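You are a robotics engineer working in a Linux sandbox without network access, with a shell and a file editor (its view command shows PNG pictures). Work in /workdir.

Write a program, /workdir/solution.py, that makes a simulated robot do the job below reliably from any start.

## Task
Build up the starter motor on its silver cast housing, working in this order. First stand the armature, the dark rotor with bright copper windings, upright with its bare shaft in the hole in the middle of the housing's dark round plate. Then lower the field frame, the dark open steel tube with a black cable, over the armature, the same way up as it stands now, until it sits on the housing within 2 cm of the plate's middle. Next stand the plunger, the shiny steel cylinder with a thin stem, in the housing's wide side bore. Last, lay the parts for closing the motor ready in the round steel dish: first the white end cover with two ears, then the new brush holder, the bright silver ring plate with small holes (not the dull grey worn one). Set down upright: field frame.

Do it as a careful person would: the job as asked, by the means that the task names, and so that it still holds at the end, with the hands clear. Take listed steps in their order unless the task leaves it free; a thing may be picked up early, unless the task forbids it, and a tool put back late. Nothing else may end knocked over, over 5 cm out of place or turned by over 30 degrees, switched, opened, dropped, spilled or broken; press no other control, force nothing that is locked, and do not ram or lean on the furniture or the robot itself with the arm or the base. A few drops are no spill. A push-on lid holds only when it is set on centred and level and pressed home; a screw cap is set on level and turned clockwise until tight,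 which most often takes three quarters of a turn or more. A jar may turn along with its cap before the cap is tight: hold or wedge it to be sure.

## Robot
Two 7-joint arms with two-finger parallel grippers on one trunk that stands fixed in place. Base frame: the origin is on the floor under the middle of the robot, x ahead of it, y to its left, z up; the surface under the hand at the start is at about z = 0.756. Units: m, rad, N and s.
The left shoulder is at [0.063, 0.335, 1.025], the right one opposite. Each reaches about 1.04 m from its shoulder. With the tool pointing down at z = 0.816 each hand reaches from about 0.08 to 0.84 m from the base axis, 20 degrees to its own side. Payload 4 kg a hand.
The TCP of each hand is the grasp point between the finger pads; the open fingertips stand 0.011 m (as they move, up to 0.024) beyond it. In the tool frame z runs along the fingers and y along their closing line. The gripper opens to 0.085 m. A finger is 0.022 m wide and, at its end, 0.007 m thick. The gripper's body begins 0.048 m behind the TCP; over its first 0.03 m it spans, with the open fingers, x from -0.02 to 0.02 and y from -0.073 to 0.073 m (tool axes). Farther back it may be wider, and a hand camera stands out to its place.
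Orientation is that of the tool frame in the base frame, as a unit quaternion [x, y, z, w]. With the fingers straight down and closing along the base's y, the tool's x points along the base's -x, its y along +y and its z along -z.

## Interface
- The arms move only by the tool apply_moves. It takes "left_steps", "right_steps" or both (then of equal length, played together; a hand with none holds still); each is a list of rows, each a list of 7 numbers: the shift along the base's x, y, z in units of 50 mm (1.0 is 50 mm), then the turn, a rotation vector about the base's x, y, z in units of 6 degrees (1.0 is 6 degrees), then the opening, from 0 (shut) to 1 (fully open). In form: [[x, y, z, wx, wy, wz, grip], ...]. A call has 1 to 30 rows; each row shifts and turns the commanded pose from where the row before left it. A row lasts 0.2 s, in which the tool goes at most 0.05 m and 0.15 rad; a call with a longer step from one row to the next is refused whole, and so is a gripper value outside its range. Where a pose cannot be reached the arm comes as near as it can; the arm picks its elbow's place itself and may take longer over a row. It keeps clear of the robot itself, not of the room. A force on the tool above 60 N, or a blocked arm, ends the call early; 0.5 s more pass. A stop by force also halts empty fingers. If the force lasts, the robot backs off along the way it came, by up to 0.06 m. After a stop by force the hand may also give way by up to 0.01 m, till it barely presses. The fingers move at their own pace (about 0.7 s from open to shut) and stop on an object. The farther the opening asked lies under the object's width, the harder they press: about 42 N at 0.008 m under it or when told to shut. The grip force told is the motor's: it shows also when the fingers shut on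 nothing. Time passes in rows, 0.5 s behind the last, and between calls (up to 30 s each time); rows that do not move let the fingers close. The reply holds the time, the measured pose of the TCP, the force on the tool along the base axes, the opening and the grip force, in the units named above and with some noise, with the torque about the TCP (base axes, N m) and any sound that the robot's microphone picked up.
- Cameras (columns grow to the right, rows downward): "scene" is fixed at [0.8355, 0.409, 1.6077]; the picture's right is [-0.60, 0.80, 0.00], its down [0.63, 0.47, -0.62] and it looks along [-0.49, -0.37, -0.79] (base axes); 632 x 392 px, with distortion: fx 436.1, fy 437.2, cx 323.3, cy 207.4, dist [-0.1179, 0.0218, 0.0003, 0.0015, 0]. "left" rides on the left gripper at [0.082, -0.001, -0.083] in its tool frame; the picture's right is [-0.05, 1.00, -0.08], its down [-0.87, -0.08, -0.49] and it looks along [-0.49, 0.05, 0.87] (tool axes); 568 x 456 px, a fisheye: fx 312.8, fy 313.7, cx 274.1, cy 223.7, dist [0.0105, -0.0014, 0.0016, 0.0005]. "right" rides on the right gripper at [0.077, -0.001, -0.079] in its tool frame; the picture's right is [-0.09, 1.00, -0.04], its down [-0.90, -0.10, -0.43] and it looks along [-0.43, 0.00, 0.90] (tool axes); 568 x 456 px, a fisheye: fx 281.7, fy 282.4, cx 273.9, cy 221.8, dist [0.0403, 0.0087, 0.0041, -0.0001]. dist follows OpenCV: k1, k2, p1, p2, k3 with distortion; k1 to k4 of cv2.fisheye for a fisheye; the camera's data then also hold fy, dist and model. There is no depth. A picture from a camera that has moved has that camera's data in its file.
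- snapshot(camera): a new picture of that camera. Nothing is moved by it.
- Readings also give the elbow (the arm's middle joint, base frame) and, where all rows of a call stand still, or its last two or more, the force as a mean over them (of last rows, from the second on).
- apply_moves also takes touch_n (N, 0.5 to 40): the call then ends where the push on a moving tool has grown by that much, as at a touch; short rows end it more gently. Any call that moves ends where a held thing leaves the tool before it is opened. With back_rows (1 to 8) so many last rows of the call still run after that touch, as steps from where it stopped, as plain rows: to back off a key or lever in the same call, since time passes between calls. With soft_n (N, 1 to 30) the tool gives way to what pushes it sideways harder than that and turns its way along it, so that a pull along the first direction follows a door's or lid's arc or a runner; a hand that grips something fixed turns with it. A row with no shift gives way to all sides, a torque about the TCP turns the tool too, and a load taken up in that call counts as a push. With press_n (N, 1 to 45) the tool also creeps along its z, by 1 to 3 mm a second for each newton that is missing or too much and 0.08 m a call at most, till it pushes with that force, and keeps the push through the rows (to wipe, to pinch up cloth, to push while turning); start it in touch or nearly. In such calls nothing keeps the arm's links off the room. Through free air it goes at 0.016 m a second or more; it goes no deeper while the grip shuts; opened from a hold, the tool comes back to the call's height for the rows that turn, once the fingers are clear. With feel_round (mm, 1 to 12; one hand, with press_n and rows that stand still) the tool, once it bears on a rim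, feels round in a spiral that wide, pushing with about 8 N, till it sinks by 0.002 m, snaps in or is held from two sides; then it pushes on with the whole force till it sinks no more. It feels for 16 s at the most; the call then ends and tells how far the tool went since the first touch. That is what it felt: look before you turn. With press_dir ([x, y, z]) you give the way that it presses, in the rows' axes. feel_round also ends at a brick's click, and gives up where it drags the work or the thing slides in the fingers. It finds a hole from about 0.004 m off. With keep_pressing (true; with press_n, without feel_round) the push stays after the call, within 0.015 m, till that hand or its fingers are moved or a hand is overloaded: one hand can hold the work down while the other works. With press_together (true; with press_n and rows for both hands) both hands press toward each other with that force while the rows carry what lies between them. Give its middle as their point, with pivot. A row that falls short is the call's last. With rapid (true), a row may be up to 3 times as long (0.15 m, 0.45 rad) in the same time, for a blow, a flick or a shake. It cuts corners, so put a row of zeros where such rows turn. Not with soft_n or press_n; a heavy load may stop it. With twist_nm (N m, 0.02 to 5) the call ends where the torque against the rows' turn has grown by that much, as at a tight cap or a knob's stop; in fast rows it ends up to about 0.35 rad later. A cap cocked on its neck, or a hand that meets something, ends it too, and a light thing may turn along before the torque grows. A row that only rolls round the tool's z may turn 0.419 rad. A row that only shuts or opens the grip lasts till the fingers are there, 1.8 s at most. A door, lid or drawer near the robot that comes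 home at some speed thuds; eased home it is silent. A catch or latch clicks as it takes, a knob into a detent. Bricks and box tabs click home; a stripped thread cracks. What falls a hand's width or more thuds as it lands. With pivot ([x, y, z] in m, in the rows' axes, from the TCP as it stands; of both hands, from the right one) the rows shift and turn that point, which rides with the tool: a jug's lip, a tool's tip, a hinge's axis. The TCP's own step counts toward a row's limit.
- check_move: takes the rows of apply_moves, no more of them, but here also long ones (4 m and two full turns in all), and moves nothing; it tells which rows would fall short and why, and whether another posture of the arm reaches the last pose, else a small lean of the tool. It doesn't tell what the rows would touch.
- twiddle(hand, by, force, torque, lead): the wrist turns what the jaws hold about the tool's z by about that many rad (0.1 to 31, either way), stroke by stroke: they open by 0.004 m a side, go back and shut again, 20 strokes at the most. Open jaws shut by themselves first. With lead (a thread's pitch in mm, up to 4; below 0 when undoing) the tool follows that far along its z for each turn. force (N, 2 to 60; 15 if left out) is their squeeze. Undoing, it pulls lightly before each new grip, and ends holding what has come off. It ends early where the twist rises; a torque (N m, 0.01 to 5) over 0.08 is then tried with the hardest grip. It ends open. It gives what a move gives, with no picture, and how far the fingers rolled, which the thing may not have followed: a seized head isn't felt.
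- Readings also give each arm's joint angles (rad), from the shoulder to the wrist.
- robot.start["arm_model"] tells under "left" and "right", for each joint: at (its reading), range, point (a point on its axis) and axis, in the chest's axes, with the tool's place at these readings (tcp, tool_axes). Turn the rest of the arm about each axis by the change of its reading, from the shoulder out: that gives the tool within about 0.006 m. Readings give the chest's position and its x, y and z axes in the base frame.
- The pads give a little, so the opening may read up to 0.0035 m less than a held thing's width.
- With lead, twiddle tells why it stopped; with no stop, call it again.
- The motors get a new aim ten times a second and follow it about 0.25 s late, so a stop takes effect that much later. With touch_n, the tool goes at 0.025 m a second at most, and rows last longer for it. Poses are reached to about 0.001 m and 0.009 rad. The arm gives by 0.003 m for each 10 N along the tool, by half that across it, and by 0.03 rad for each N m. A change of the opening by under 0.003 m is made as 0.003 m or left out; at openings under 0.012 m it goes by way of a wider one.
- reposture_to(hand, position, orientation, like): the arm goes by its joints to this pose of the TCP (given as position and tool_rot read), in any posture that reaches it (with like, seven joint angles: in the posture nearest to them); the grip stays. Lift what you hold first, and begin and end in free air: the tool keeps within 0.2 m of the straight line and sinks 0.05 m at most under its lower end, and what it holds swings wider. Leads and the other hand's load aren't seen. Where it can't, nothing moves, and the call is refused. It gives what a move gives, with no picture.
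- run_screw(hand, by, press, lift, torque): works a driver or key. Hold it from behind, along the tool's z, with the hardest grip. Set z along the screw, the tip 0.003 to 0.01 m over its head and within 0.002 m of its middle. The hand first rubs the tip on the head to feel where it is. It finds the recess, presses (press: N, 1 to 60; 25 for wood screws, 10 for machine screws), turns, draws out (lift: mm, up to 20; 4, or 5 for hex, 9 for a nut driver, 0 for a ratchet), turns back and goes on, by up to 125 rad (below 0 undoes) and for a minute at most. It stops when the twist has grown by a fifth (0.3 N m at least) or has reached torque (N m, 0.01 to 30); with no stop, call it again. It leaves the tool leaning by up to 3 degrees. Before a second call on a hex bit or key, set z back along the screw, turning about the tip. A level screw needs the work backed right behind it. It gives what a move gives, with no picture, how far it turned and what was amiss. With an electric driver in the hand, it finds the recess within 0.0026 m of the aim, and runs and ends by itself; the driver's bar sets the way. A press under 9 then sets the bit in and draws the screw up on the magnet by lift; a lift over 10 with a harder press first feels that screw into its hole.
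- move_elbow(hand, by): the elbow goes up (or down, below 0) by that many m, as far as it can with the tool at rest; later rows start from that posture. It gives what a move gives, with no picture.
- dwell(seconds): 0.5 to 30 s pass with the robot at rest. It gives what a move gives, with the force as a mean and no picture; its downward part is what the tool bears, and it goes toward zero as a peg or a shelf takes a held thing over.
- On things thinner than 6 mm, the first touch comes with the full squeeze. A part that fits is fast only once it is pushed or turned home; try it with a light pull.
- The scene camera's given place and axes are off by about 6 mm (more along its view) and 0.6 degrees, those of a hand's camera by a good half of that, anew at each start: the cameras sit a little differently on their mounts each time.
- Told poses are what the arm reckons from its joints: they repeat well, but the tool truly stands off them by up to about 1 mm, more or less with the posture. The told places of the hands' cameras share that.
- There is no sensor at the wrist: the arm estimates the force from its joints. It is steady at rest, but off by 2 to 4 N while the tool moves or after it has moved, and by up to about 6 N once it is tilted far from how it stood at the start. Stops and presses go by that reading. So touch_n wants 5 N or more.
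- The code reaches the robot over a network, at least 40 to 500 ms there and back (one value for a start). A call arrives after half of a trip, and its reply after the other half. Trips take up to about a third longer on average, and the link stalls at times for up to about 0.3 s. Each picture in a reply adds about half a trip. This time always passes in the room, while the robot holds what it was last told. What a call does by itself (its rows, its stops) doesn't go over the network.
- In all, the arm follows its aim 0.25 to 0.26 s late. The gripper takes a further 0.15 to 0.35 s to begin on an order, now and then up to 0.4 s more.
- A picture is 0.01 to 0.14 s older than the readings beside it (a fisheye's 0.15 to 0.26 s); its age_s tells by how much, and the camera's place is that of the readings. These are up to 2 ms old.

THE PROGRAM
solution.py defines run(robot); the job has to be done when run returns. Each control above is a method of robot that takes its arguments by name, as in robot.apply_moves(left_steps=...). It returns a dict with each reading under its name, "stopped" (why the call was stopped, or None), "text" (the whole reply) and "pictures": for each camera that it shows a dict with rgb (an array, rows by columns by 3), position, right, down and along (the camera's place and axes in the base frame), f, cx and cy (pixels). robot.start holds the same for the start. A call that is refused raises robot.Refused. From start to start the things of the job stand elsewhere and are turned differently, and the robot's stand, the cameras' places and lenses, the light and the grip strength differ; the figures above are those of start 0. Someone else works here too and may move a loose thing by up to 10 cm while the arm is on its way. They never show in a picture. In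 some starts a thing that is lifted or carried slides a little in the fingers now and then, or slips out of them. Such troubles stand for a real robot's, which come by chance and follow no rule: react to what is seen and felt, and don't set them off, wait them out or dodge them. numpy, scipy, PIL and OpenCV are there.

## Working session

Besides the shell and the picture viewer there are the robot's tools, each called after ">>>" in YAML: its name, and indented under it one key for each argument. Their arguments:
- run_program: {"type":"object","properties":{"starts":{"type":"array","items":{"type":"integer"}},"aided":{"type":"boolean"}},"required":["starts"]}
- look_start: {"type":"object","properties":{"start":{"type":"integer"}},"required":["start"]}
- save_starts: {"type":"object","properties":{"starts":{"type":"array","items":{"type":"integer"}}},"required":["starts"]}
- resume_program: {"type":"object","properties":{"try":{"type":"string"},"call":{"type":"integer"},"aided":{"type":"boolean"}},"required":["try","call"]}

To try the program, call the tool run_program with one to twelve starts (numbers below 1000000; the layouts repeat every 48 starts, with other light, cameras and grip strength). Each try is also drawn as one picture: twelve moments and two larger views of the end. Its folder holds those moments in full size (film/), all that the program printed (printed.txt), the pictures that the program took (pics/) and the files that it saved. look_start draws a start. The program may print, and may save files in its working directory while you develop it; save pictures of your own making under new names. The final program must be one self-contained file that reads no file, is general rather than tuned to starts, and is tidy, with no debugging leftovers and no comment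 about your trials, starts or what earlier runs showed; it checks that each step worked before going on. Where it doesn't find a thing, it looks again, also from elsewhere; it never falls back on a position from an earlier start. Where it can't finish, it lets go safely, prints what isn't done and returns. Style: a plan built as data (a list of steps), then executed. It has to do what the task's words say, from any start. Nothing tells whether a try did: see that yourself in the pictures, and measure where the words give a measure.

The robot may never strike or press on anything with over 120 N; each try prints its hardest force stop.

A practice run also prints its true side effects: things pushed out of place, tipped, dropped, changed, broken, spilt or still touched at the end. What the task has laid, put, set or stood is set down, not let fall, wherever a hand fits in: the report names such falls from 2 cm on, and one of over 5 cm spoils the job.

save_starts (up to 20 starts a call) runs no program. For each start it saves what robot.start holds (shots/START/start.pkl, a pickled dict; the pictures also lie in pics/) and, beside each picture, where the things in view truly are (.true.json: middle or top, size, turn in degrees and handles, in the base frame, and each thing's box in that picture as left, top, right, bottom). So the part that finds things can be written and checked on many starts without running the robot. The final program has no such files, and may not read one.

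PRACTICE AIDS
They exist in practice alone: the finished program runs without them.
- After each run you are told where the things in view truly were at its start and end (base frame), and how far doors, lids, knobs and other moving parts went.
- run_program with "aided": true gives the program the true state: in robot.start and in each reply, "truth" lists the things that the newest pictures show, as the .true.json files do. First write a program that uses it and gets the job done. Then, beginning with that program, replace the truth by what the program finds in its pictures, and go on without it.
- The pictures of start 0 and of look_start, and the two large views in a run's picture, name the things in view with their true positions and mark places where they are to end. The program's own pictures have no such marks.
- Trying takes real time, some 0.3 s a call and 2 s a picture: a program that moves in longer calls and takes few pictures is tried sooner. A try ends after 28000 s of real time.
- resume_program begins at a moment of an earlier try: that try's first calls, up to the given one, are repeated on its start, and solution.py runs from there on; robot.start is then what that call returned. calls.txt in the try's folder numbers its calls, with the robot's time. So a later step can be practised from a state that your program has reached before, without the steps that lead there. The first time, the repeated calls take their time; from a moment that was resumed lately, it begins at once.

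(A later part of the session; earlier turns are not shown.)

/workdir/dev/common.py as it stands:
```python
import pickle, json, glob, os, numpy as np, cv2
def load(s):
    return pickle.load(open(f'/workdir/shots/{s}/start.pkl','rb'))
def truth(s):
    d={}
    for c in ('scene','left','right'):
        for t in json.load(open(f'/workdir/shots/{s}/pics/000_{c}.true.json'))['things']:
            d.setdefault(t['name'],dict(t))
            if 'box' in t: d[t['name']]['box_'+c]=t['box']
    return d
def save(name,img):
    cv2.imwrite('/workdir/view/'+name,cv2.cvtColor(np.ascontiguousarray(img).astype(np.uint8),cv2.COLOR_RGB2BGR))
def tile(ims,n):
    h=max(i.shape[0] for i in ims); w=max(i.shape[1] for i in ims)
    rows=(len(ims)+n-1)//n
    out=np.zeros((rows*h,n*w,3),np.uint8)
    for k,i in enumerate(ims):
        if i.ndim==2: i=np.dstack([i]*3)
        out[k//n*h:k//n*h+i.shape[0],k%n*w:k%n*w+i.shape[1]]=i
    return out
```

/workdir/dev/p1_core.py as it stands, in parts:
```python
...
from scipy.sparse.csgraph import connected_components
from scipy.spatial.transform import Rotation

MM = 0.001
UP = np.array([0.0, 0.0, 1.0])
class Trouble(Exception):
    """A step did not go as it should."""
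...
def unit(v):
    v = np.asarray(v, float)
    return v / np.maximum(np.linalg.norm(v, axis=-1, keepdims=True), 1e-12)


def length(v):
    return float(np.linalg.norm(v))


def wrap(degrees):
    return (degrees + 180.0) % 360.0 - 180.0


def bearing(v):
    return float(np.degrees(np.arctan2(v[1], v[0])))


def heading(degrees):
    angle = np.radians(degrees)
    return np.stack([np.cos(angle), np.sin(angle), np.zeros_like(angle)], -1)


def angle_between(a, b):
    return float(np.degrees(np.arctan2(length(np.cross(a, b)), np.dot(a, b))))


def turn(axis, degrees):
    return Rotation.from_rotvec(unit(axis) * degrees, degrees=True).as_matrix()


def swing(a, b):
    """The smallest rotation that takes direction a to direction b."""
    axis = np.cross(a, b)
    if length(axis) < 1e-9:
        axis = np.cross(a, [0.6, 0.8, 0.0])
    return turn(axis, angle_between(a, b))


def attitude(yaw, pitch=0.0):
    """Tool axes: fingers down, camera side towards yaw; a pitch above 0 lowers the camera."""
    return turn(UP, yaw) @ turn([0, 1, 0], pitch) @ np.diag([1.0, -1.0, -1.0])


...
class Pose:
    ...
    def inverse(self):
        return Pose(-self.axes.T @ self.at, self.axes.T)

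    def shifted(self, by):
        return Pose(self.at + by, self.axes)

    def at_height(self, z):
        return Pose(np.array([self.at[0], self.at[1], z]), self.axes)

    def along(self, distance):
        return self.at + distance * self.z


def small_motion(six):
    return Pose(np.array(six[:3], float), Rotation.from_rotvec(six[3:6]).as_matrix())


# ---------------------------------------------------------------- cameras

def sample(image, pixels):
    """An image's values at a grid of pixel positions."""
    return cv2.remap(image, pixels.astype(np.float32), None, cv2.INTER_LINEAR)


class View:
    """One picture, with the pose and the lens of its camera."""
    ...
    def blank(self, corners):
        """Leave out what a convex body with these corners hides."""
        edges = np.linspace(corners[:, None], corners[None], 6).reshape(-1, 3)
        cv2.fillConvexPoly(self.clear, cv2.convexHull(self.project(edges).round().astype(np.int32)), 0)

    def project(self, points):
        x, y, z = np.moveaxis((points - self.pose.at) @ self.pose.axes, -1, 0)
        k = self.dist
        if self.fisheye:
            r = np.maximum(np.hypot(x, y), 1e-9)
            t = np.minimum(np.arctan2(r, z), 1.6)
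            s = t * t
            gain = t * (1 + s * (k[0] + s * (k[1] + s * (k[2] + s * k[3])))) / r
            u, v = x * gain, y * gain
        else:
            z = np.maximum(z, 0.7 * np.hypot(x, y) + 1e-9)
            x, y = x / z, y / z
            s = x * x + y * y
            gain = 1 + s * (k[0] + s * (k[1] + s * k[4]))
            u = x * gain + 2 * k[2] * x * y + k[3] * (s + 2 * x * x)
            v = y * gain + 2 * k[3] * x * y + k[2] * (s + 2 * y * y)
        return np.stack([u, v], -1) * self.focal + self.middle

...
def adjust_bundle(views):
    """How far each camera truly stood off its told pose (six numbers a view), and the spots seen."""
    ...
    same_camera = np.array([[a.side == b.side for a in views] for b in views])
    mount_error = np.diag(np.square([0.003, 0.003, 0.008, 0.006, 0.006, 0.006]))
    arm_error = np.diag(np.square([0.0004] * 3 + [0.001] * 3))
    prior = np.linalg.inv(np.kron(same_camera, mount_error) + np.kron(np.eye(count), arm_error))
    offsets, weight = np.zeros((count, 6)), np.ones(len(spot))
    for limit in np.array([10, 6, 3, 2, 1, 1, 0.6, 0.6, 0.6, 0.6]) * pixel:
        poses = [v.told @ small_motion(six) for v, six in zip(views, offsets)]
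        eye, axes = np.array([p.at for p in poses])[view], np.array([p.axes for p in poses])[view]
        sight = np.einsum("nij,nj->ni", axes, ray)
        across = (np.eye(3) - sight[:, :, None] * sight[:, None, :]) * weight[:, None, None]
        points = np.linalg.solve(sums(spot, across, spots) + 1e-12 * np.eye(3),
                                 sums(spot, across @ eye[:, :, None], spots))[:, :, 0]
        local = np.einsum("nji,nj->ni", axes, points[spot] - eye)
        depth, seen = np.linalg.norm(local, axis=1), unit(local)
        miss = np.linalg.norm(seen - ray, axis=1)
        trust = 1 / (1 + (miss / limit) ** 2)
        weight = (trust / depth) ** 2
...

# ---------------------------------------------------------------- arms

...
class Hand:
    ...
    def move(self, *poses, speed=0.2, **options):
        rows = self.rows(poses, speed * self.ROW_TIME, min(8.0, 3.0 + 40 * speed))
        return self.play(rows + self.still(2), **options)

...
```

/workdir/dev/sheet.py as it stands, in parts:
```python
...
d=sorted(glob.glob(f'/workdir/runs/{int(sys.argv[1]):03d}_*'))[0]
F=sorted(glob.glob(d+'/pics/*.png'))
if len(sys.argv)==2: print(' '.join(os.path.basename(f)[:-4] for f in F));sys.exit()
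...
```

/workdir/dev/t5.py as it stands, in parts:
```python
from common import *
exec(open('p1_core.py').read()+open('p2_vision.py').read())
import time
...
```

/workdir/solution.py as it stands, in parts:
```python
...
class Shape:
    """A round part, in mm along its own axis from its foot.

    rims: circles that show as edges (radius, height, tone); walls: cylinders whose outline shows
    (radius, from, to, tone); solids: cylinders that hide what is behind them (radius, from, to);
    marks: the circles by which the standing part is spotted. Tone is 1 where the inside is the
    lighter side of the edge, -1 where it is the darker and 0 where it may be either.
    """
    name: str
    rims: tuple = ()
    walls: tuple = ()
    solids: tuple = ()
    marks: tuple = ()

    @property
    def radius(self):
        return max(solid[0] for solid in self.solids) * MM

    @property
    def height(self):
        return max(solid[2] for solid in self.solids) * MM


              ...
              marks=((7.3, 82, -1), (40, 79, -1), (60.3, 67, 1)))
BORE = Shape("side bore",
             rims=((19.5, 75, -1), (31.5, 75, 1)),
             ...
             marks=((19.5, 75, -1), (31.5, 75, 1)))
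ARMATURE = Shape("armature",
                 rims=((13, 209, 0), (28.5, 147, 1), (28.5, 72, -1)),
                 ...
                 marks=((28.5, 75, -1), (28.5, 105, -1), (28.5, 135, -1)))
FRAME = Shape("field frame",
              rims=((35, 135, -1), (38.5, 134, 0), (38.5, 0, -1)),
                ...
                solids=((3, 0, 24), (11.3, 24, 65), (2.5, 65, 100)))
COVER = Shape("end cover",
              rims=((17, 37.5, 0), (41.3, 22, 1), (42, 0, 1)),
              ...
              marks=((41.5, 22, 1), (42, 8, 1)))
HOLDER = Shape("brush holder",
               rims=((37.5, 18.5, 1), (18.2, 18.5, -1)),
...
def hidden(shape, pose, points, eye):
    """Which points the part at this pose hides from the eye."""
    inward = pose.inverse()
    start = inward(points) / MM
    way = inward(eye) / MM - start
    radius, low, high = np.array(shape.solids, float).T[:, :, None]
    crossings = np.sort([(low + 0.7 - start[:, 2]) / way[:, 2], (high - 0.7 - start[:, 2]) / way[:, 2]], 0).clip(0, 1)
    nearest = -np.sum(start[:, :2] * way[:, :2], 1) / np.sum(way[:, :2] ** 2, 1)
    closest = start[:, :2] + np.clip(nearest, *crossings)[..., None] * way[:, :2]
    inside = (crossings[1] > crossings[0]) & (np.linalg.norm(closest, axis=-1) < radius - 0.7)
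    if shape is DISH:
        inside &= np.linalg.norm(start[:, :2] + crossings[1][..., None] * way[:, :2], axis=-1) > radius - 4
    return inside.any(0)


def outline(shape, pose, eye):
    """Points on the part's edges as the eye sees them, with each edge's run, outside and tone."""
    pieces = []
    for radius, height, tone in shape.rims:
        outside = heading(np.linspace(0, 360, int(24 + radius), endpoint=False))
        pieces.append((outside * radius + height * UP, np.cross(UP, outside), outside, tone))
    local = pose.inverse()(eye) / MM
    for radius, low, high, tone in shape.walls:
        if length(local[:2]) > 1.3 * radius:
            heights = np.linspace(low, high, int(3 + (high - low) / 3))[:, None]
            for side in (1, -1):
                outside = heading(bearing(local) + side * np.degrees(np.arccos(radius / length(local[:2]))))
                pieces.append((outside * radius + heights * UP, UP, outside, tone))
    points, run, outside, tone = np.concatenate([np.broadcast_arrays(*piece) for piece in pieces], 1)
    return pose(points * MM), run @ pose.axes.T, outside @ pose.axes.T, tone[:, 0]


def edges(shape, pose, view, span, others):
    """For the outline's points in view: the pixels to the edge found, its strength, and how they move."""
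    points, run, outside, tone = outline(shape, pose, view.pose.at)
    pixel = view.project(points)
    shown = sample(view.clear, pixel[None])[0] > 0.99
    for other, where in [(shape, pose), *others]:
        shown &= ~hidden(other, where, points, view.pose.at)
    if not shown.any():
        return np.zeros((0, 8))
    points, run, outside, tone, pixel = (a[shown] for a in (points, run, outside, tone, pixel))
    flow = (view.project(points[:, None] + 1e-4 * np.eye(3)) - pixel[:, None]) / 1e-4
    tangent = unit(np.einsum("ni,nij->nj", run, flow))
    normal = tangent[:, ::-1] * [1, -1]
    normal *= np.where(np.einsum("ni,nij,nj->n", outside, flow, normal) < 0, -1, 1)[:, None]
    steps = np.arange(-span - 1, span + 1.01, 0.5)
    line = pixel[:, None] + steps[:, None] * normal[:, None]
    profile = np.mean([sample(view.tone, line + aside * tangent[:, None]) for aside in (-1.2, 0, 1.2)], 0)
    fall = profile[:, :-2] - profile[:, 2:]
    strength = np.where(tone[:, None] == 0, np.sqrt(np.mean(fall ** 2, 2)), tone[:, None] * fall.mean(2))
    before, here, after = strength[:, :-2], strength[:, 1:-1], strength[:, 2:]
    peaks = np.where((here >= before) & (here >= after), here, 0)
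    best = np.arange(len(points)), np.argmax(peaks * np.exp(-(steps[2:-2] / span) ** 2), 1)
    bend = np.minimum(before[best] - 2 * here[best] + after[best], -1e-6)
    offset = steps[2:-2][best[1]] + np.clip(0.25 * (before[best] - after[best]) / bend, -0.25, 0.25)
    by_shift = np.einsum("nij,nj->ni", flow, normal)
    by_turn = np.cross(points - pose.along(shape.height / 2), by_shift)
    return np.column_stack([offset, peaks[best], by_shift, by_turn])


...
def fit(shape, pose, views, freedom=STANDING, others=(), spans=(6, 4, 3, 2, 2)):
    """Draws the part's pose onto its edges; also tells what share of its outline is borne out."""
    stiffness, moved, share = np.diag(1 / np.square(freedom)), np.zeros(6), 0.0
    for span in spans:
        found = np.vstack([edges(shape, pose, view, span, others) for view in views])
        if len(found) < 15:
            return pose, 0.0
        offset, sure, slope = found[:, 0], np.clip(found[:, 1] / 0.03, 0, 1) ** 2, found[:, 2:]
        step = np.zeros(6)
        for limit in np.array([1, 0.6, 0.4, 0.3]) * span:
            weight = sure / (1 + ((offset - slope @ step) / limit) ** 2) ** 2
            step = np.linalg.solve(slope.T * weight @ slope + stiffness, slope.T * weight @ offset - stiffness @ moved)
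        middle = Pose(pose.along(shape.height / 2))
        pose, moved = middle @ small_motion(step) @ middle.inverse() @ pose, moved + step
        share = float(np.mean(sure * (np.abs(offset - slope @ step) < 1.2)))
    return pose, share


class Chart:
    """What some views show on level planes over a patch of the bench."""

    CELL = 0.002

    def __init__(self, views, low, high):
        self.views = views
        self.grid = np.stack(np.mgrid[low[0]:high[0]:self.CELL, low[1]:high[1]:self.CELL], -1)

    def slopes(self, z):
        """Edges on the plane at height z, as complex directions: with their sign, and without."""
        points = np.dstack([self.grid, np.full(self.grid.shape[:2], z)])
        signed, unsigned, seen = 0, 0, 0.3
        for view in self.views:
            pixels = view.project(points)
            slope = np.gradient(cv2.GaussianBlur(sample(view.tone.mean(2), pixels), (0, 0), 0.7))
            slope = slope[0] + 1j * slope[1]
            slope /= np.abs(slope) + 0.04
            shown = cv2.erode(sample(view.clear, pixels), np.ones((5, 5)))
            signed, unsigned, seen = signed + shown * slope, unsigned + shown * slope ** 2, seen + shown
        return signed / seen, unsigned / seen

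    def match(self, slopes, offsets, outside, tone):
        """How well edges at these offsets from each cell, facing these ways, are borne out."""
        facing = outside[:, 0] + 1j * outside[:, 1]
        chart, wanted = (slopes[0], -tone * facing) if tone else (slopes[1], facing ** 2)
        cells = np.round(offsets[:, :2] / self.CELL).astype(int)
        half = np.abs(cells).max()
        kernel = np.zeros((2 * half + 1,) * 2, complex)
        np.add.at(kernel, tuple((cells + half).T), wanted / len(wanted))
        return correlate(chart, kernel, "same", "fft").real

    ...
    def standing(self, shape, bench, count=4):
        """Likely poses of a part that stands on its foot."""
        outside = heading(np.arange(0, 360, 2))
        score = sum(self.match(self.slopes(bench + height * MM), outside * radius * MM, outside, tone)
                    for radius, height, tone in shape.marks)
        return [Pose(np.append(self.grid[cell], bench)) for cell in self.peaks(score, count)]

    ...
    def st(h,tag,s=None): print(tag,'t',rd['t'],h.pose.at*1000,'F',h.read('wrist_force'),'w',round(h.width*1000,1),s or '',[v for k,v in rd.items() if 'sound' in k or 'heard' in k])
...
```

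View /workdir/view/a.png

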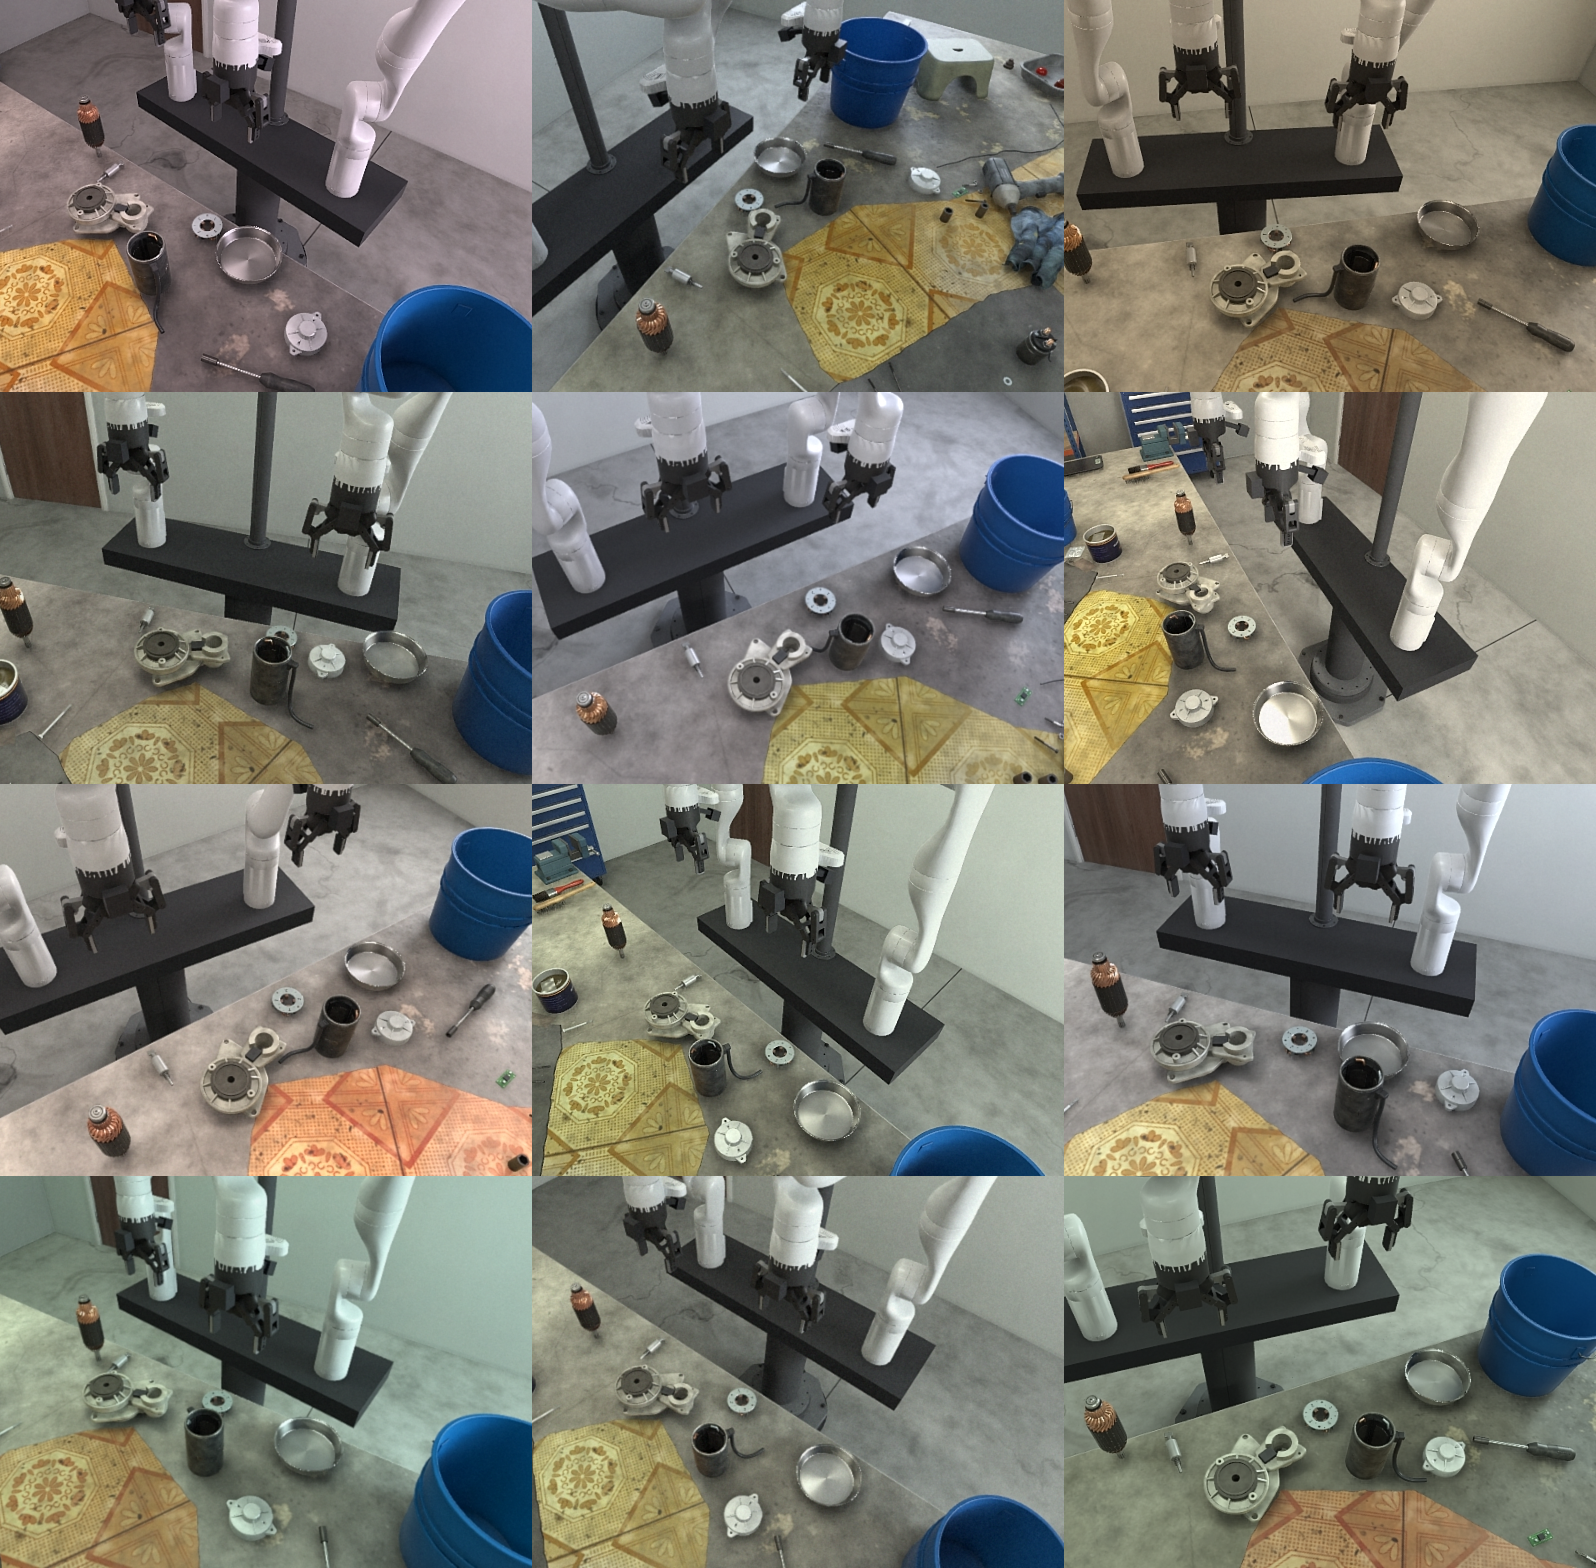

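```bash
cd /workdir/dev; mkdir -p old; cp p1_core.py p2_vision.py old/
python3 - <<'E'
s=open('p1_core.py').read()
s=s[:s.index('# ---------------------------------------------------------------- arms')].rstrip()+'\n'
s=s.replace('''    def project(self, points):
        x, y, z''','''    def blank_balls(self, balls):
        """Leave out what these balls (x, y, z, radius) hide."""
        sizes = 1.2 * self.focal[0] * balls[:, 3] / np.linalg.norm(balls[:, :3] - self.pose.at, axis=1)
        for pixel, size in zip(self.project(balls[:, :3]), sizes):
            cv2.circle(self.clear, pixel.round().astype(int).tolist(), int(size) + 3, 0, -1)

    def project(self, points):
        x, y, z''')
s=s.replace('''    def along(self, distance):
        return self.at + distance * self.z
''','''    def along(self, distance):
        return self.at + distance * self.z

    def turned(self, rotation, pivot):
        return Pose(pivot + rotation @ (self.at - pivot), rotation @ self.axes)

    def balls(self, balls):
        """Balls (x, y, z, radius), given in mm in this frame, in m in the outer one."""
        balls = np.reshape(balls, (-1, 4)) * MM
        return np.column_stack([self(balls[:, :3]), balls[:, 3]])
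''')
s=s.replace('from scipy.spatial.transform','from scipy.spatial.distance import cdist\nfrom scipy.spatial.transform')
open('p1_core.py','w').write(s)
E
cat > p2_vision.py <<'E'


# ---------------------------------------------------------------- the parts' shapes

@dataclass(frozen=True, eq=False)
class Shape:
    """A round part, in mm along its own axis from its foot.

    rims: circles that show as edges (radius, height, tone)
    walls: cylinders whose outline shows (radius, from, to, tone); a lying part is spotted by the first
    solids: cylinders that make up its bulk (radius, from, to)
    marks: the circles by which the standing part is spotted (radius, height, tone)
    lugs: what stands out on its own x axis (radius, height, tone, number round the part)
    lumps: balls that cover what is not round (x, y, z, radius)
    Tone is 1 where the inside is lighter than the outside, -1 where it is darker, else 0.
    """
    name: str
    rims: tuple = ()
    walls: tuple = ()
    solids: tuple = ()
    marks: tuple = ()
    lugs: tuple = ()
    lumps: tuple = ()

    @property
    def radius(self):
        return max(solid[0] for solid in self.solids) * MM

    @property
    def height(self):
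        return max(solid[2] for solid in self.solids) * MM

    @property
    def can_lie(self):
        return self.height > 3 * self.radius


PLATE = Shape("housing",
              rims=((7, 82.3, -1), (39.9, 81.6, -1), (31, 86.1, -1), (54.9, 67.6, -1), (60.5, 67, 1)),
              solids=((39, 60, 81.5), (60, 0, 65)),
              marks=((7.3, 82, -1), (40, 79, -1), (60.3, 67, 1)))
BORE = Shape("side bore",
             rims=((19.2, 75.2, -1), (31.5, 75.2, 1)),
             solids=((31.5, 0, 75),),
             marks=((19.5, 75, -1), (31.5, 75, 1)))
BORE_FROM_PLATE = 115 * MM
ARMATURE = Shape("armature",
                 rims=((8.2, 209, 1), (9.9, 209, -1), (28.9, 146.2, 1), (28.5, 72.8, -1)),
                 walls=((28.3, 74, 145, -1), (15, 175, 195, 0), (13, 202, 208, 0), (6.9, 2, 42, 0)),
                 solids=((6.75, 0, 44), (15.5, 44, 52), (24, 52, 72), (28.5, 72, 147), (26, 147, 168),
                         (15, 168, 196), (13, 201, 209)),
                 marks=((28.5, 75, -1), (28.5, 105, -1), (28.5, 135, -1)))
FRAME = Shape("field frame",
              rims=((35, 135.1, -1), (38.1, 134.7, 0), (38.5, 1.5, -1)),
              walls=((38.6, 4, 130, -1),),
              solids=((38.5, 1, 135),),
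              marks=((35, 135, -1), (38.5, 100, -1), (38.5, 30, -1)),
              lugs=(47, 121, -1, 1),
              lumps=((46, 0, 121, 11), (55, -5, 100, 8), (57, -9, 75, 8), (60, -12, 50, 8), (68, -15, 25, 8),
                     (88, -19, 12, 8), (108, -22, 8, 8), (125, -25, 8, 8)))
PLUNGER = Shape("plunger",
                rims=((11.3, 35, 0), (11.3, 76, 0)),
                walls=((11.3, 37, 74, 0), (2.5, 1, 18, 0), (5.8, 21, 33, -1), (3, 78, 89, 0), (8, 91, 99, 0)),
                solids=((2.5, 0, 35), (11.3, 35, 76), (3, 76, 100)))
COVER = Shape("end cover",
              rims=((17.1, 37.2, 0), (41.3, 22.5, 1), (42.1, 1, 1)),
              walls=((42, 2, 20, 1),),
              solids=((41.5, 0, 22.5), (17.5, 22, 37.5)),
              marks=((41.5, 22, 1), (42, 8, 1)),
              lugs=(50, 16, 1, 2),
              lumps=((48, 0, 15, 7), (-48, 0, 15, 7)))
HOLDER = Shape("brush holder",
               rims=((37.8, 18.5, 1), (17.7, 18.5, -1)),
               solids=((37.5, 0, 18.5),),
               marks=((37.5, 18.5, 1), (18.2, 18.5, -1)))
DISH = Shape("dish",
             rims=((74.8, 41.8, 0), (64, 13.5, 0)),
             solids=((64, 0, 13.5),),
             marks=((74, 41.5, 0), (64, 13.5, 0)),
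             lumps=tuple((*(73 * heading(angle))[:2], 38, 4) for angle in range(0, 360, 10)))
SHAPES = (PLATE, BORE, FRAME, ARMATURE, COVER, HOLDER, DISH, PLUNGER)


# ---------------------------------------------------------------- finding the parts

STANDING = (0.02, 0.02, 1e-5, 1e-5, 1e-5, 1e-5)
LYING = (0.02, 0.02, 1e-5, 1e-5, 1e-5, 0.3)
LEVEL = (0.02, 0.02, 0.02, 1e-5, 1e-5, 1e-5)
LOOSE = (0.01, 0.01, 0.01, 0.1, 0.1, 0.1)
PINCHED = (0.005, 0.0003, 0.005, 0.002, 0.05, 0.002)
SURE = 0.55


def hidden(shape, pose, points, eye):
    """Which points the part at this pose hides from the eye."""
    inward = pose.inverse()
    start = inward(points) / MM
    way = inward(eye) / MM - start
    radius, low, high = np.array(shape.solids, float).T[:, :, None]
    crossings = np.sort([(low + 0.7 - start[:, 2]) / way[:, 2], (high - 0.7 - start[:, 2]) / way[:, 2]], 0).clip(0, 1)
    nearest = -np.sum(start[:, :2] * way[:, :2], 1) / np.sum(way[:, :2] ** 2, 1)
    closest = start[:, :2] + np.clip(nearest, *crossings)[..., None] * way[:, :2]
    return np.any((crossings[1] > crossings[0]) & (np.linalg.norm(closest, axis=-1) < radius - 0.7), 0)


def distances(shape, pose, points):
    """How far the points are from the bulk of the part at this pose."""
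    x, y, z = pose.inverse()(points).T
    radius, low, high = np.array(shape.solids).T[:, :, None] * MM
    return np.hypot(np.maximum(np.hypot(x, y) - radius, 0), z - np.clip(z, low, high)).min(0)


def outline(shape, pose, eye):
    """Points on the part's edges as the eye sees them, with each edge's run, outside and tone."""
    pieces = []
    for radius, height, tone in shape.rims:
        outside = heading(np.linspace(0, 360, int(12 + 1.3 * radius), endpoint=False))
        pieces.append((outside * radius + height * UP, np.cross(UP, outside), outside, tone))
    local = pose.inverse()(eye) / MM
    for radius, low, high, tone in shape.walls:
        if length(local[:2]) > 1.3 * radius:
            heights = np.linspace(low, high, int(3 + (high - low) / 3))[:, None]
            for side in (1, -1):
                outside = heading(bearing(local) + side * np.degrees(np.arccos(radius / length(local[:2]))))
                pieces.append((outside * radius + heights * UP, UP, outside, tone))
    points, run, outside, tone = np.concatenate([np.broadcast_arrays(*piece) for piece in pieces], 1)
    return pose(points * MM), run @ pose.axes.T, outside @ pose.axes.T, tone[:, 0]


def in_sight(points, view, things):
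    shown = sample(view.clear, view.project(points)[None])[0] > 0.99
    for shape, pose in things:
        shown &= ~hidden(shape, pose, points, view.pose.at)
    return shown


def edges(shape, pose, view, span, others):
    """For the outline's points in sight: the way to the edge found, its strength, and how they move."""
    points, run, outside, tone = outline(shape, pose, view.pose.at)
    shown = in_sight(points, view, [(shape, pose), *others])
    if not shown.any():
        return np.zeros((0, 8))
    points, run, outside, tone = (a[shown] for a in (points, run, outside, tone))
    pixel = view.project(points)
    flow = (view.project(points[:, None] + 1e-4 * np.eye(3)) - pixel[:, None]) / 1e-4
    grain = np.maximum(view.focal[0] * 0.6 * MM / np.linalg.norm(points - view.pose.at, axis=1), 1)[:, None]
    tangent = unit(np.einsum("ni,nij->nj", run, flow))
    normal = tangent[:, ::-1] * [1, -1]
    normal *= np.where(np.einsum("ni,nij,nj->n", outside, flow, normal) < 0, -1, 1)[:, None]
    steps = np.arange(-span - 1, span + 1.01, 0.5)
    line = pixel[:, None] + steps[:, None] * (grain * normal)[:, None]
    profile = np.mean([sample(view.tone, line + aside * tangent[:, None]) for aside in (-1.2, 0, 1.2)], 0)
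    fall = profile[:, :-2] - profile[:, 2:]
    strength = np.where(tone[:, None] == 0, np.sqrt(np.mean(fall ** 2, 2)), tone[:, None] * fall.mean(2))
    before, here, after = strength[:, :-2], strength[:, 1:-1], strength[:, 2:]
    peaks = np.where((here >= before) & (here >= after), here, 0)
    best = np.arange(len(points)), np.argmax(peaks * np.exp(-(steps[2:-2] / span) ** 2), 1)
    bend = np.minimum(before[best] - 2 * here[best] + after[best], -1e-6)
    offset = steps[2:-2][best[1]] + np.clip(0.25 * (before[best] - after[best]) / bend, -0.25, 0.25)
    by_shift = np.einsum("nij,nj->ni", flow, normal) / grain
    by_turn = np.cross(points - pose.along(shape.height / 2), by_shift)
    return np.column_stack([offset, peaks[best], by_shift, by_turn])


def fit(shape, pose, views, freedom, others=(), axes=np.eye(3)):
    """Draws the part's pose onto its edges; also tells what share of its outline is borne out.

    freedom holds how far it may shift along the given axes (m) and turn about them (rad).
    """
    both = block_diag(axes, axes)
    stiffness, moved, share = both / np.square(freedom) @ both.T, np.zeros(6), 0.0
    for span in (6, 4, 3, 2, 2):
        found = np.vstack([edges(shape, pose, view, span, others) for view in views])
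        if len(found) < 20:
            return pose, 0.0
        offset, sure, slope = found[:, 0], np.clip(found[:, 1] / 0.03, 0, 1) ** 2, found[:, 2:]
        step = np.zeros(6)
        for limit in np.array([1, 0.6, 0.4, 0.3]) * span:
            weight = sure / (1 + ((offset - slope @ step) / limit) ** 2) ** 2
            step = np.linalg.solve(slope.T * weight @ slope + stiffness, slope.T * weight @ offset - stiffness @ moved)
        middle = Pose(pose.along(shape.height / 2))
        pose, moved = middle @ small_motion(step) @ middle.inverse() @ pose, moved + step
        share = float(np.sum(sure * (np.abs(offset - slope @ step) < 1.2)) / (len(found) + 5))
    return pose, share


def on_bench(pose):
    """The freedom of a part that rests on the bench in this pose."""
    return STANDING if abs(pose.z[2]) > 0.7 else LYING


def tones(points, views, things):
    """How light the points are in each view; masked where they are out of sight."""
    return np.ma.array([sample(view.tone, view.project(points)[None])[0].mean(1) for view in views],
                       mask=[~in_sight(points, view, things) for view in views])


def face_lugs(shape, pose, views, others):
    """The pose turned about its own axis till its x points at a lug."""
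    radius, height, tone, number = shape.lugs
    angles = np.arange(0, 360, 3)
    seen = tone * tones(pose((radius * heading(angles) + height * UP) * MM), views, [(shape, pose), *others])
    likeness = np.array([np.percentile(column.compressed(), 15) if column.count() > 1 else seen.min()
                         for column in seen.T])
    likeness = ndimage.uniform_filter1d(likeness.reshape(number, -1).mean(0), 5, mode="wrap")
    return Pose(pose.at, pose.axes @ turn(UP, angles[np.argmax(likeness)]))


class Chart:
    """What some views show on level planes over a patch of the bench."""

    CELL = 0.002

    def __init__(self, views, low, high):
        self.views = views
        self.grid = np.stack(np.mgrid[low[0]:high[0]:self.CELL, low[1]:high[1]:self.CELL], -1)

    def slopes(self, z):
        """Edges on the plane at height z, as complex directions: with their sign, and without."""
        points = np.dstack([self.grid, np.full(self.grid.shape[:2], z)])
        signed, unsigned, seen = 0, 0, 0.3
        for view in self.views:
            pixels = view.project(points)
            slope = np.gradient(cv2.GaussianBlur(sample(view.tone.mean(2), pixels), (0, 0), 0.7))
            slope = slope[0] + 1j * slope[1]
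            slope /= np.abs(slope) + 0.04
            shown = cv2.erode(sample(view.clear, pixels), np.ones((5, 5)))
            signed, unsigned, seen = signed + shown * slope, unsigned + shown * slope ** 2, seen + shown
        return signed / seen, unsigned / seen

    def match(self, slopes, offsets, outside, tone):
        """How well edges at these offsets from each cell, facing these ways, are borne out."""
        facing = outside[:, 0] + 1j * outside[:, 1]
        chart, wanted = (slopes[0], -tone * facing) if tone else (slopes[1], facing ** 2)
        cells = np.round(offsets[:, :2] / self.CELL).astype(int)
        half = np.abs(cells).max()
        kernel = np.zeros((2 * half + 1,) * 2, complex)
        np.add.at(kernel, tuple((cells + half).T), wanted / len(wanted))
        return correlate(chart, kernel, "same", "fft").real

    def peaks(self, score, count):
        cells = np.argwhere(ndimage.maximum_filter(score, 15) == score)
        return [tuple(cell) for cell in cells[np.argsort(-score[tuple(cells.T)])[:count]]]

    def standing(self, shape, level, count=4):
        """Likely poses of a part that stands on its foot."""
        outside = heading(np.arange(0, 360, 2))
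        score = sum(self.match(self.slopes(level + height * MM), outside * radius * MM, outside, tone)
                    for radius, height, tone in shape.marks)
        return [Pose(np.append(self.grid[cell], level)) for cell in self.peaks(score, count)]

    def lying(self, shape, level, count=4):
        """Likely poses of a part that lies on its side, either way round, with its x downward."""
        slopes = self.slopes(level + shape.radius)
        radius, low, high, tone = shape.walls[0]
        half, spread = (high - low) / 2 + 2, np.linspace(-1, 1, 30)[:, None]
        angles, scores = np.arange(0, 180, 7.5), []
        for way in heading(angles):
            across = np.cross(UP, way)
            sides = [(s * across * radius + spread * way * half, s * across) for s in (1, -1)]
            sides += [(s * way * half + spread * across * radius, s * way) for s in (1, -1)]
            offsets, outside = np.concatenate([np.broadcast_arrays(*side) for side in sides], 1)
            scores.append(self.match(slopes, offsets * MM, outside, tone or 1))
        poses = []
        for cell, flip in product(self.peaks(np.max(scores, 0), count), (0, 180)):
            axes = turn(UP, angles[np.argmax([s[cell] for s in scores])] + flip) @ turn([0, 1, 0], 90)
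            poses.append(Pose(np.append(self.grid[cell], level + shape.radius), axes) @ Pose(-(low + high) / 2 * MM * UP))
        return poses
E
cat > p3_arms.py <<'E'


# ---------------------------------------------------------------- arms

def fingertip_reach(width):
    """How far the fingertips stand beyond the TCP at this opening."""
    return 0.024 - 0.013 * (width / Hand.OPEN) ** 2.5


def gripper_bodies(width):
    """Corners of the gripper's convex pieces in the tool frame, at this opening."""
    half, tip = width / 2, fingertip_reach(width)
    finger = list(product((-0.013, 0.013), (half - 0.002, half + 0.012), (tip - 0.04, tip + 0.002)))
    knuckle = list(product((-0.015, 0.015), (half, half + 0.029), (tip - 0.06, tip - 0.039)))
    link = [(x, y, z) for x in (-0.02, 0.02)
            for y, z in ((half, tip - 0.041), (half + 0.014, tip - 0.04), (0.004, -0.085), (0.076, -0.085))]
    palm = list(product((-0.034, 0.034), (-0.04, 0.04), (-0.09, -0.068)))
    return [np.array(piece) * [1, side, 1] for piece in (finger, knuckle, link, palm) for side in (1, -1)]


def hand_balls(width):
    """Balls (mm, tool frame) that cover the gripper at this opening, its camera and the wrist."""
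    half, tip = width / 2 / MM, fingertip_reach(width) / MM
    finger = [(7, half + 4, tip - 4, 4), (5, half + 6, tip - 20, 7), (7, half + 12, tip - 46, 13)]
    return ([(sx * x, sy * y, z, r) for x, y, z, r in finger for sx in (1, -1) for sy in (1, -1)]
            + [(0, side * (0.6 * half + 28), -62, 21) for side in (1, -1)]
            + [(0, 0, -108, 43), (0, 0, -160, 47), (0, 0, -210, 47), (0, 0, -260, 50),
               (80, 0, -88, 25), (60, 0, -125, 30), (60, 0, -180, 48)])


class Hand:
    """One arm with its gripper, its camera and the part that it holds."""

    OPEN = 0.085
    ROW_TIME = 0.2

    def __init__(self, robot, side, readings):
        self.robot, self.side, self.readings = robot, side, readings
        chest = Pose(np.array(readings["chest position"]), np.array(readings["chest axes"]).T)
        model = readings["arm_model"][side]
        joints = chest([*model["point"][1::2], model["tcp"]])
        self.shoulder, self.links = joints[0], np.linalg.norm(np.diff(joints, axis=0), axis=1)
        self.sign = np.sign(self.shoulder[1])
        self.home = Pose(self.shoulder + [0.33, 0.2 * self.sign, 0.11], attitude(0))
        self.mount = self.pose.inverse() @ View(readings["pictures"][side], side).told
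        self.correction = Pose(np.zeros(3))
        self.opening = self.OPEN
        self.other = self.part = self.hold = None

    def read(self, name):
        return np.array(self.readings[f"{self.side}_{name}"], float)

    @property
    def pose(self):
        return Pose(self.read("position"), Rotation.from_quat(self.read("tool_rot")).as_matrix())

    @property
    def width(self):
        return max(float(self.read("gripper_width")), 0.0)

    def look(self):
        picture = self.robot.snapshot(camera=self.side)["pictures"][self.side]
        view = View(picture, self.side, self.correction)
        for corners in gripper_bodies(self.width):
            view.blank(self.pose(corners))
        view.blank_balls(self.other.balls(self.other.pose, self.other.width))
        return view

    def aiming(self, target, axes, distance):
        """The tool pose at which the camera has target in the middle of its picture."""
        return Pose(target - axes @ self.mount.along(distance), axes)

    def joints(self, pose):
        """Where the elbow, held high, and the wrist are with the tool at this pose."""
        upper, fore, hand = self.links
        wrist = pose.along(-hand)
        span, way = length(wrist - self.shoulder), unit(wrist - self.shoulder)
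        ahead = (span ** 2 + upper ** 2 - fore ** 2) / (2 * span)
        return self.shoulder + ahead * way + np.sqrt(max(upper ** 2 - ahead ** 2, 1e-4)) * unit(UP - way[2] * way), wrist

    def balls(self, pose, width):
        """Balls that cover the whole arm with the tool at this pose."""
        elbow, wrist = self.joints(pose)
        arm = np.vstack([np.linspace(wrist, elbow, 4), np.linspace(elbow, self.shoulder, 5)[1:], self.shoulder - 0.1 * UP])
        return np.vstack([pose.balls(hand_balls(width)), np.column_stack([arm, np.full(len(arm), 0.062)])])

    def strain(self, pose):
        """How far the arm's stretch and the wrist's bend and twist are towards their limits (1) there."""
        elbow, wrist = self.joints(pose)
        forearm, reach = wrist - elbow, wrist - self.shoulder
        twist = angle_between(np.cross(reach, UP), swing(pose.z, forearm) @ pose.axes[:, 1])
        return np.abs([(length(reach) - 0.495) / 0.23, angle_between(forearm, pose.z) / 114, twist / 165])

    def coordinates(self, pose):
        """Position, lean and yaw, such that going straight between two keeps the wrist in range."""
        lean = swing(-UP, pose.z)
        outward = bearing(pose.along(-0.15) - self.shoulder)
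        yaw = outward + wrap(bearing((lean.T @ pose.axes)[:, 0]) - outward)
        return np.concatenate([pose.at, Rotation.from_matrix(lean).as_rotvec(degrees=True), [yaw]])

    def between(self, start, goal, step, turn_step, eased=False):
        """Poses on the way to goal, at most step (m) and turn_step (degrees) apart."""
        first = self.coordinates(start)
        way = self.coordinates(goal) - first
        count = max(length(way[:3]) / step, length(way[3:]) / turn_step)
        paces = np.ones(max(int(np.ceil(count)), 1))
        if eased and count > 0.4:
            paces = np.concatenate([[0.5], paces[1:], [0.5]])
        return [Pose(c[:3], Rotation.from_rotvec(c[3:6], degrees=True).as_matrix() @ attitude(c[6]))
                for c in first + np.outer(np.cumsum(paces) / paces.sum(), way)]

    def rows(self, goals, step, turn_step, eased):
        rows, last = [], self.pose
        for goal in goals:
            for here in self.between(last, goal, step, turn_step, eased):
                spin = Rotation.from_matrix(here.axes @ last.axes.T).as_rotvec(degrees=True)
                rows.append([*((here.at - last.at) / 0.05).tolist(), *(spin / 6).tolist(), self.opening / self.OPEN])
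                last = here
        return rows

    def still(self, count):
        return [[0.0] * 6 + [self.opening / self.OPEN]] * count

    def play(self, rows, **options):
        """Runs the rows; gives why they were stopped, if they were."""
        for first in range(0, len(rows), 30):
            reply = self.robot.apply_moves(**{f"{self.side}_steps": rows[first:first + 30]}, **options)
            self.readings.update(reply)
            if reply["stopped"]:
                return reply["stopped"]
        return None

    def reaches(self, *goals):
        step = 0.04
        while len(rows := self.rows(goals, step, 300 * step, eased=False)) > 30:
            step *= 1.3
        try:
            reply = self.robot.check_move(**{f"{self.side}_steps": rows})
        except self.robot.Refused:
            return False
        return f"{self.side} hand would fall short" not in reply

    def go(self, *goals, speed=0.2):
        """Moves through free air and makes sure of arriving."""
        rows = self.rows(goals, speed * self.ROW_TIME, min(8.0, 3.0 + 25 * speed), eased=True)
        if stopped := self.play(rows + self.still(2)):
            raise Trouble(stopped)
        miss = self.pose.inverse() @ goals[-1]
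        if length(miss.at) > 0.006 or Rotation.from_matrix(miss.axes).magnitude() > 0.07:
            raise Trouble(f"the {self.side} arm fell short of its aim")

    def feel(self, *goals, force):
        """Moves slowly till something pushes back with that force; tells whether something did."""
        return bool(self.play(self.rows(goals, 0.004, 1.0, eased=False), touch_n=force))

    def set_opening(self, width):
        self.opening = float(np.clip(width, 0.0, self.OPEN))
        self.play(self.still(4))


# ---------------------------------------------------------------- the bench and what is on it

class Scene:
    """The bench and the things of the job, as they were last seen."""

    CLUTTER_HEIGHT = 0.27

    def __init__(self):
        self.bench = 0.756
        self.places = {}
        self.free = np.zeros(2)

    def others(self, *shapes):
        return [(shape, pose) for shape, pose in self.places.items() if shape not in shapes]

    def note(self, shape, pose):
        self.places[shape] = pose
        self.free = np.array([min(self.free[0], pose.at[1] - 0.14), max(self.free[1], pose.at[1] + 0.14)])

    def spot(self, shape, chart):
        """Looks for the part all over the chart, and notes it if it is there."""
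        others = self.others(shape)
        poses = chart.standing(shape, self.bench) if shape.marks else []
        poses += chart.lying(shape, self.bench) if shape.can_lie else []
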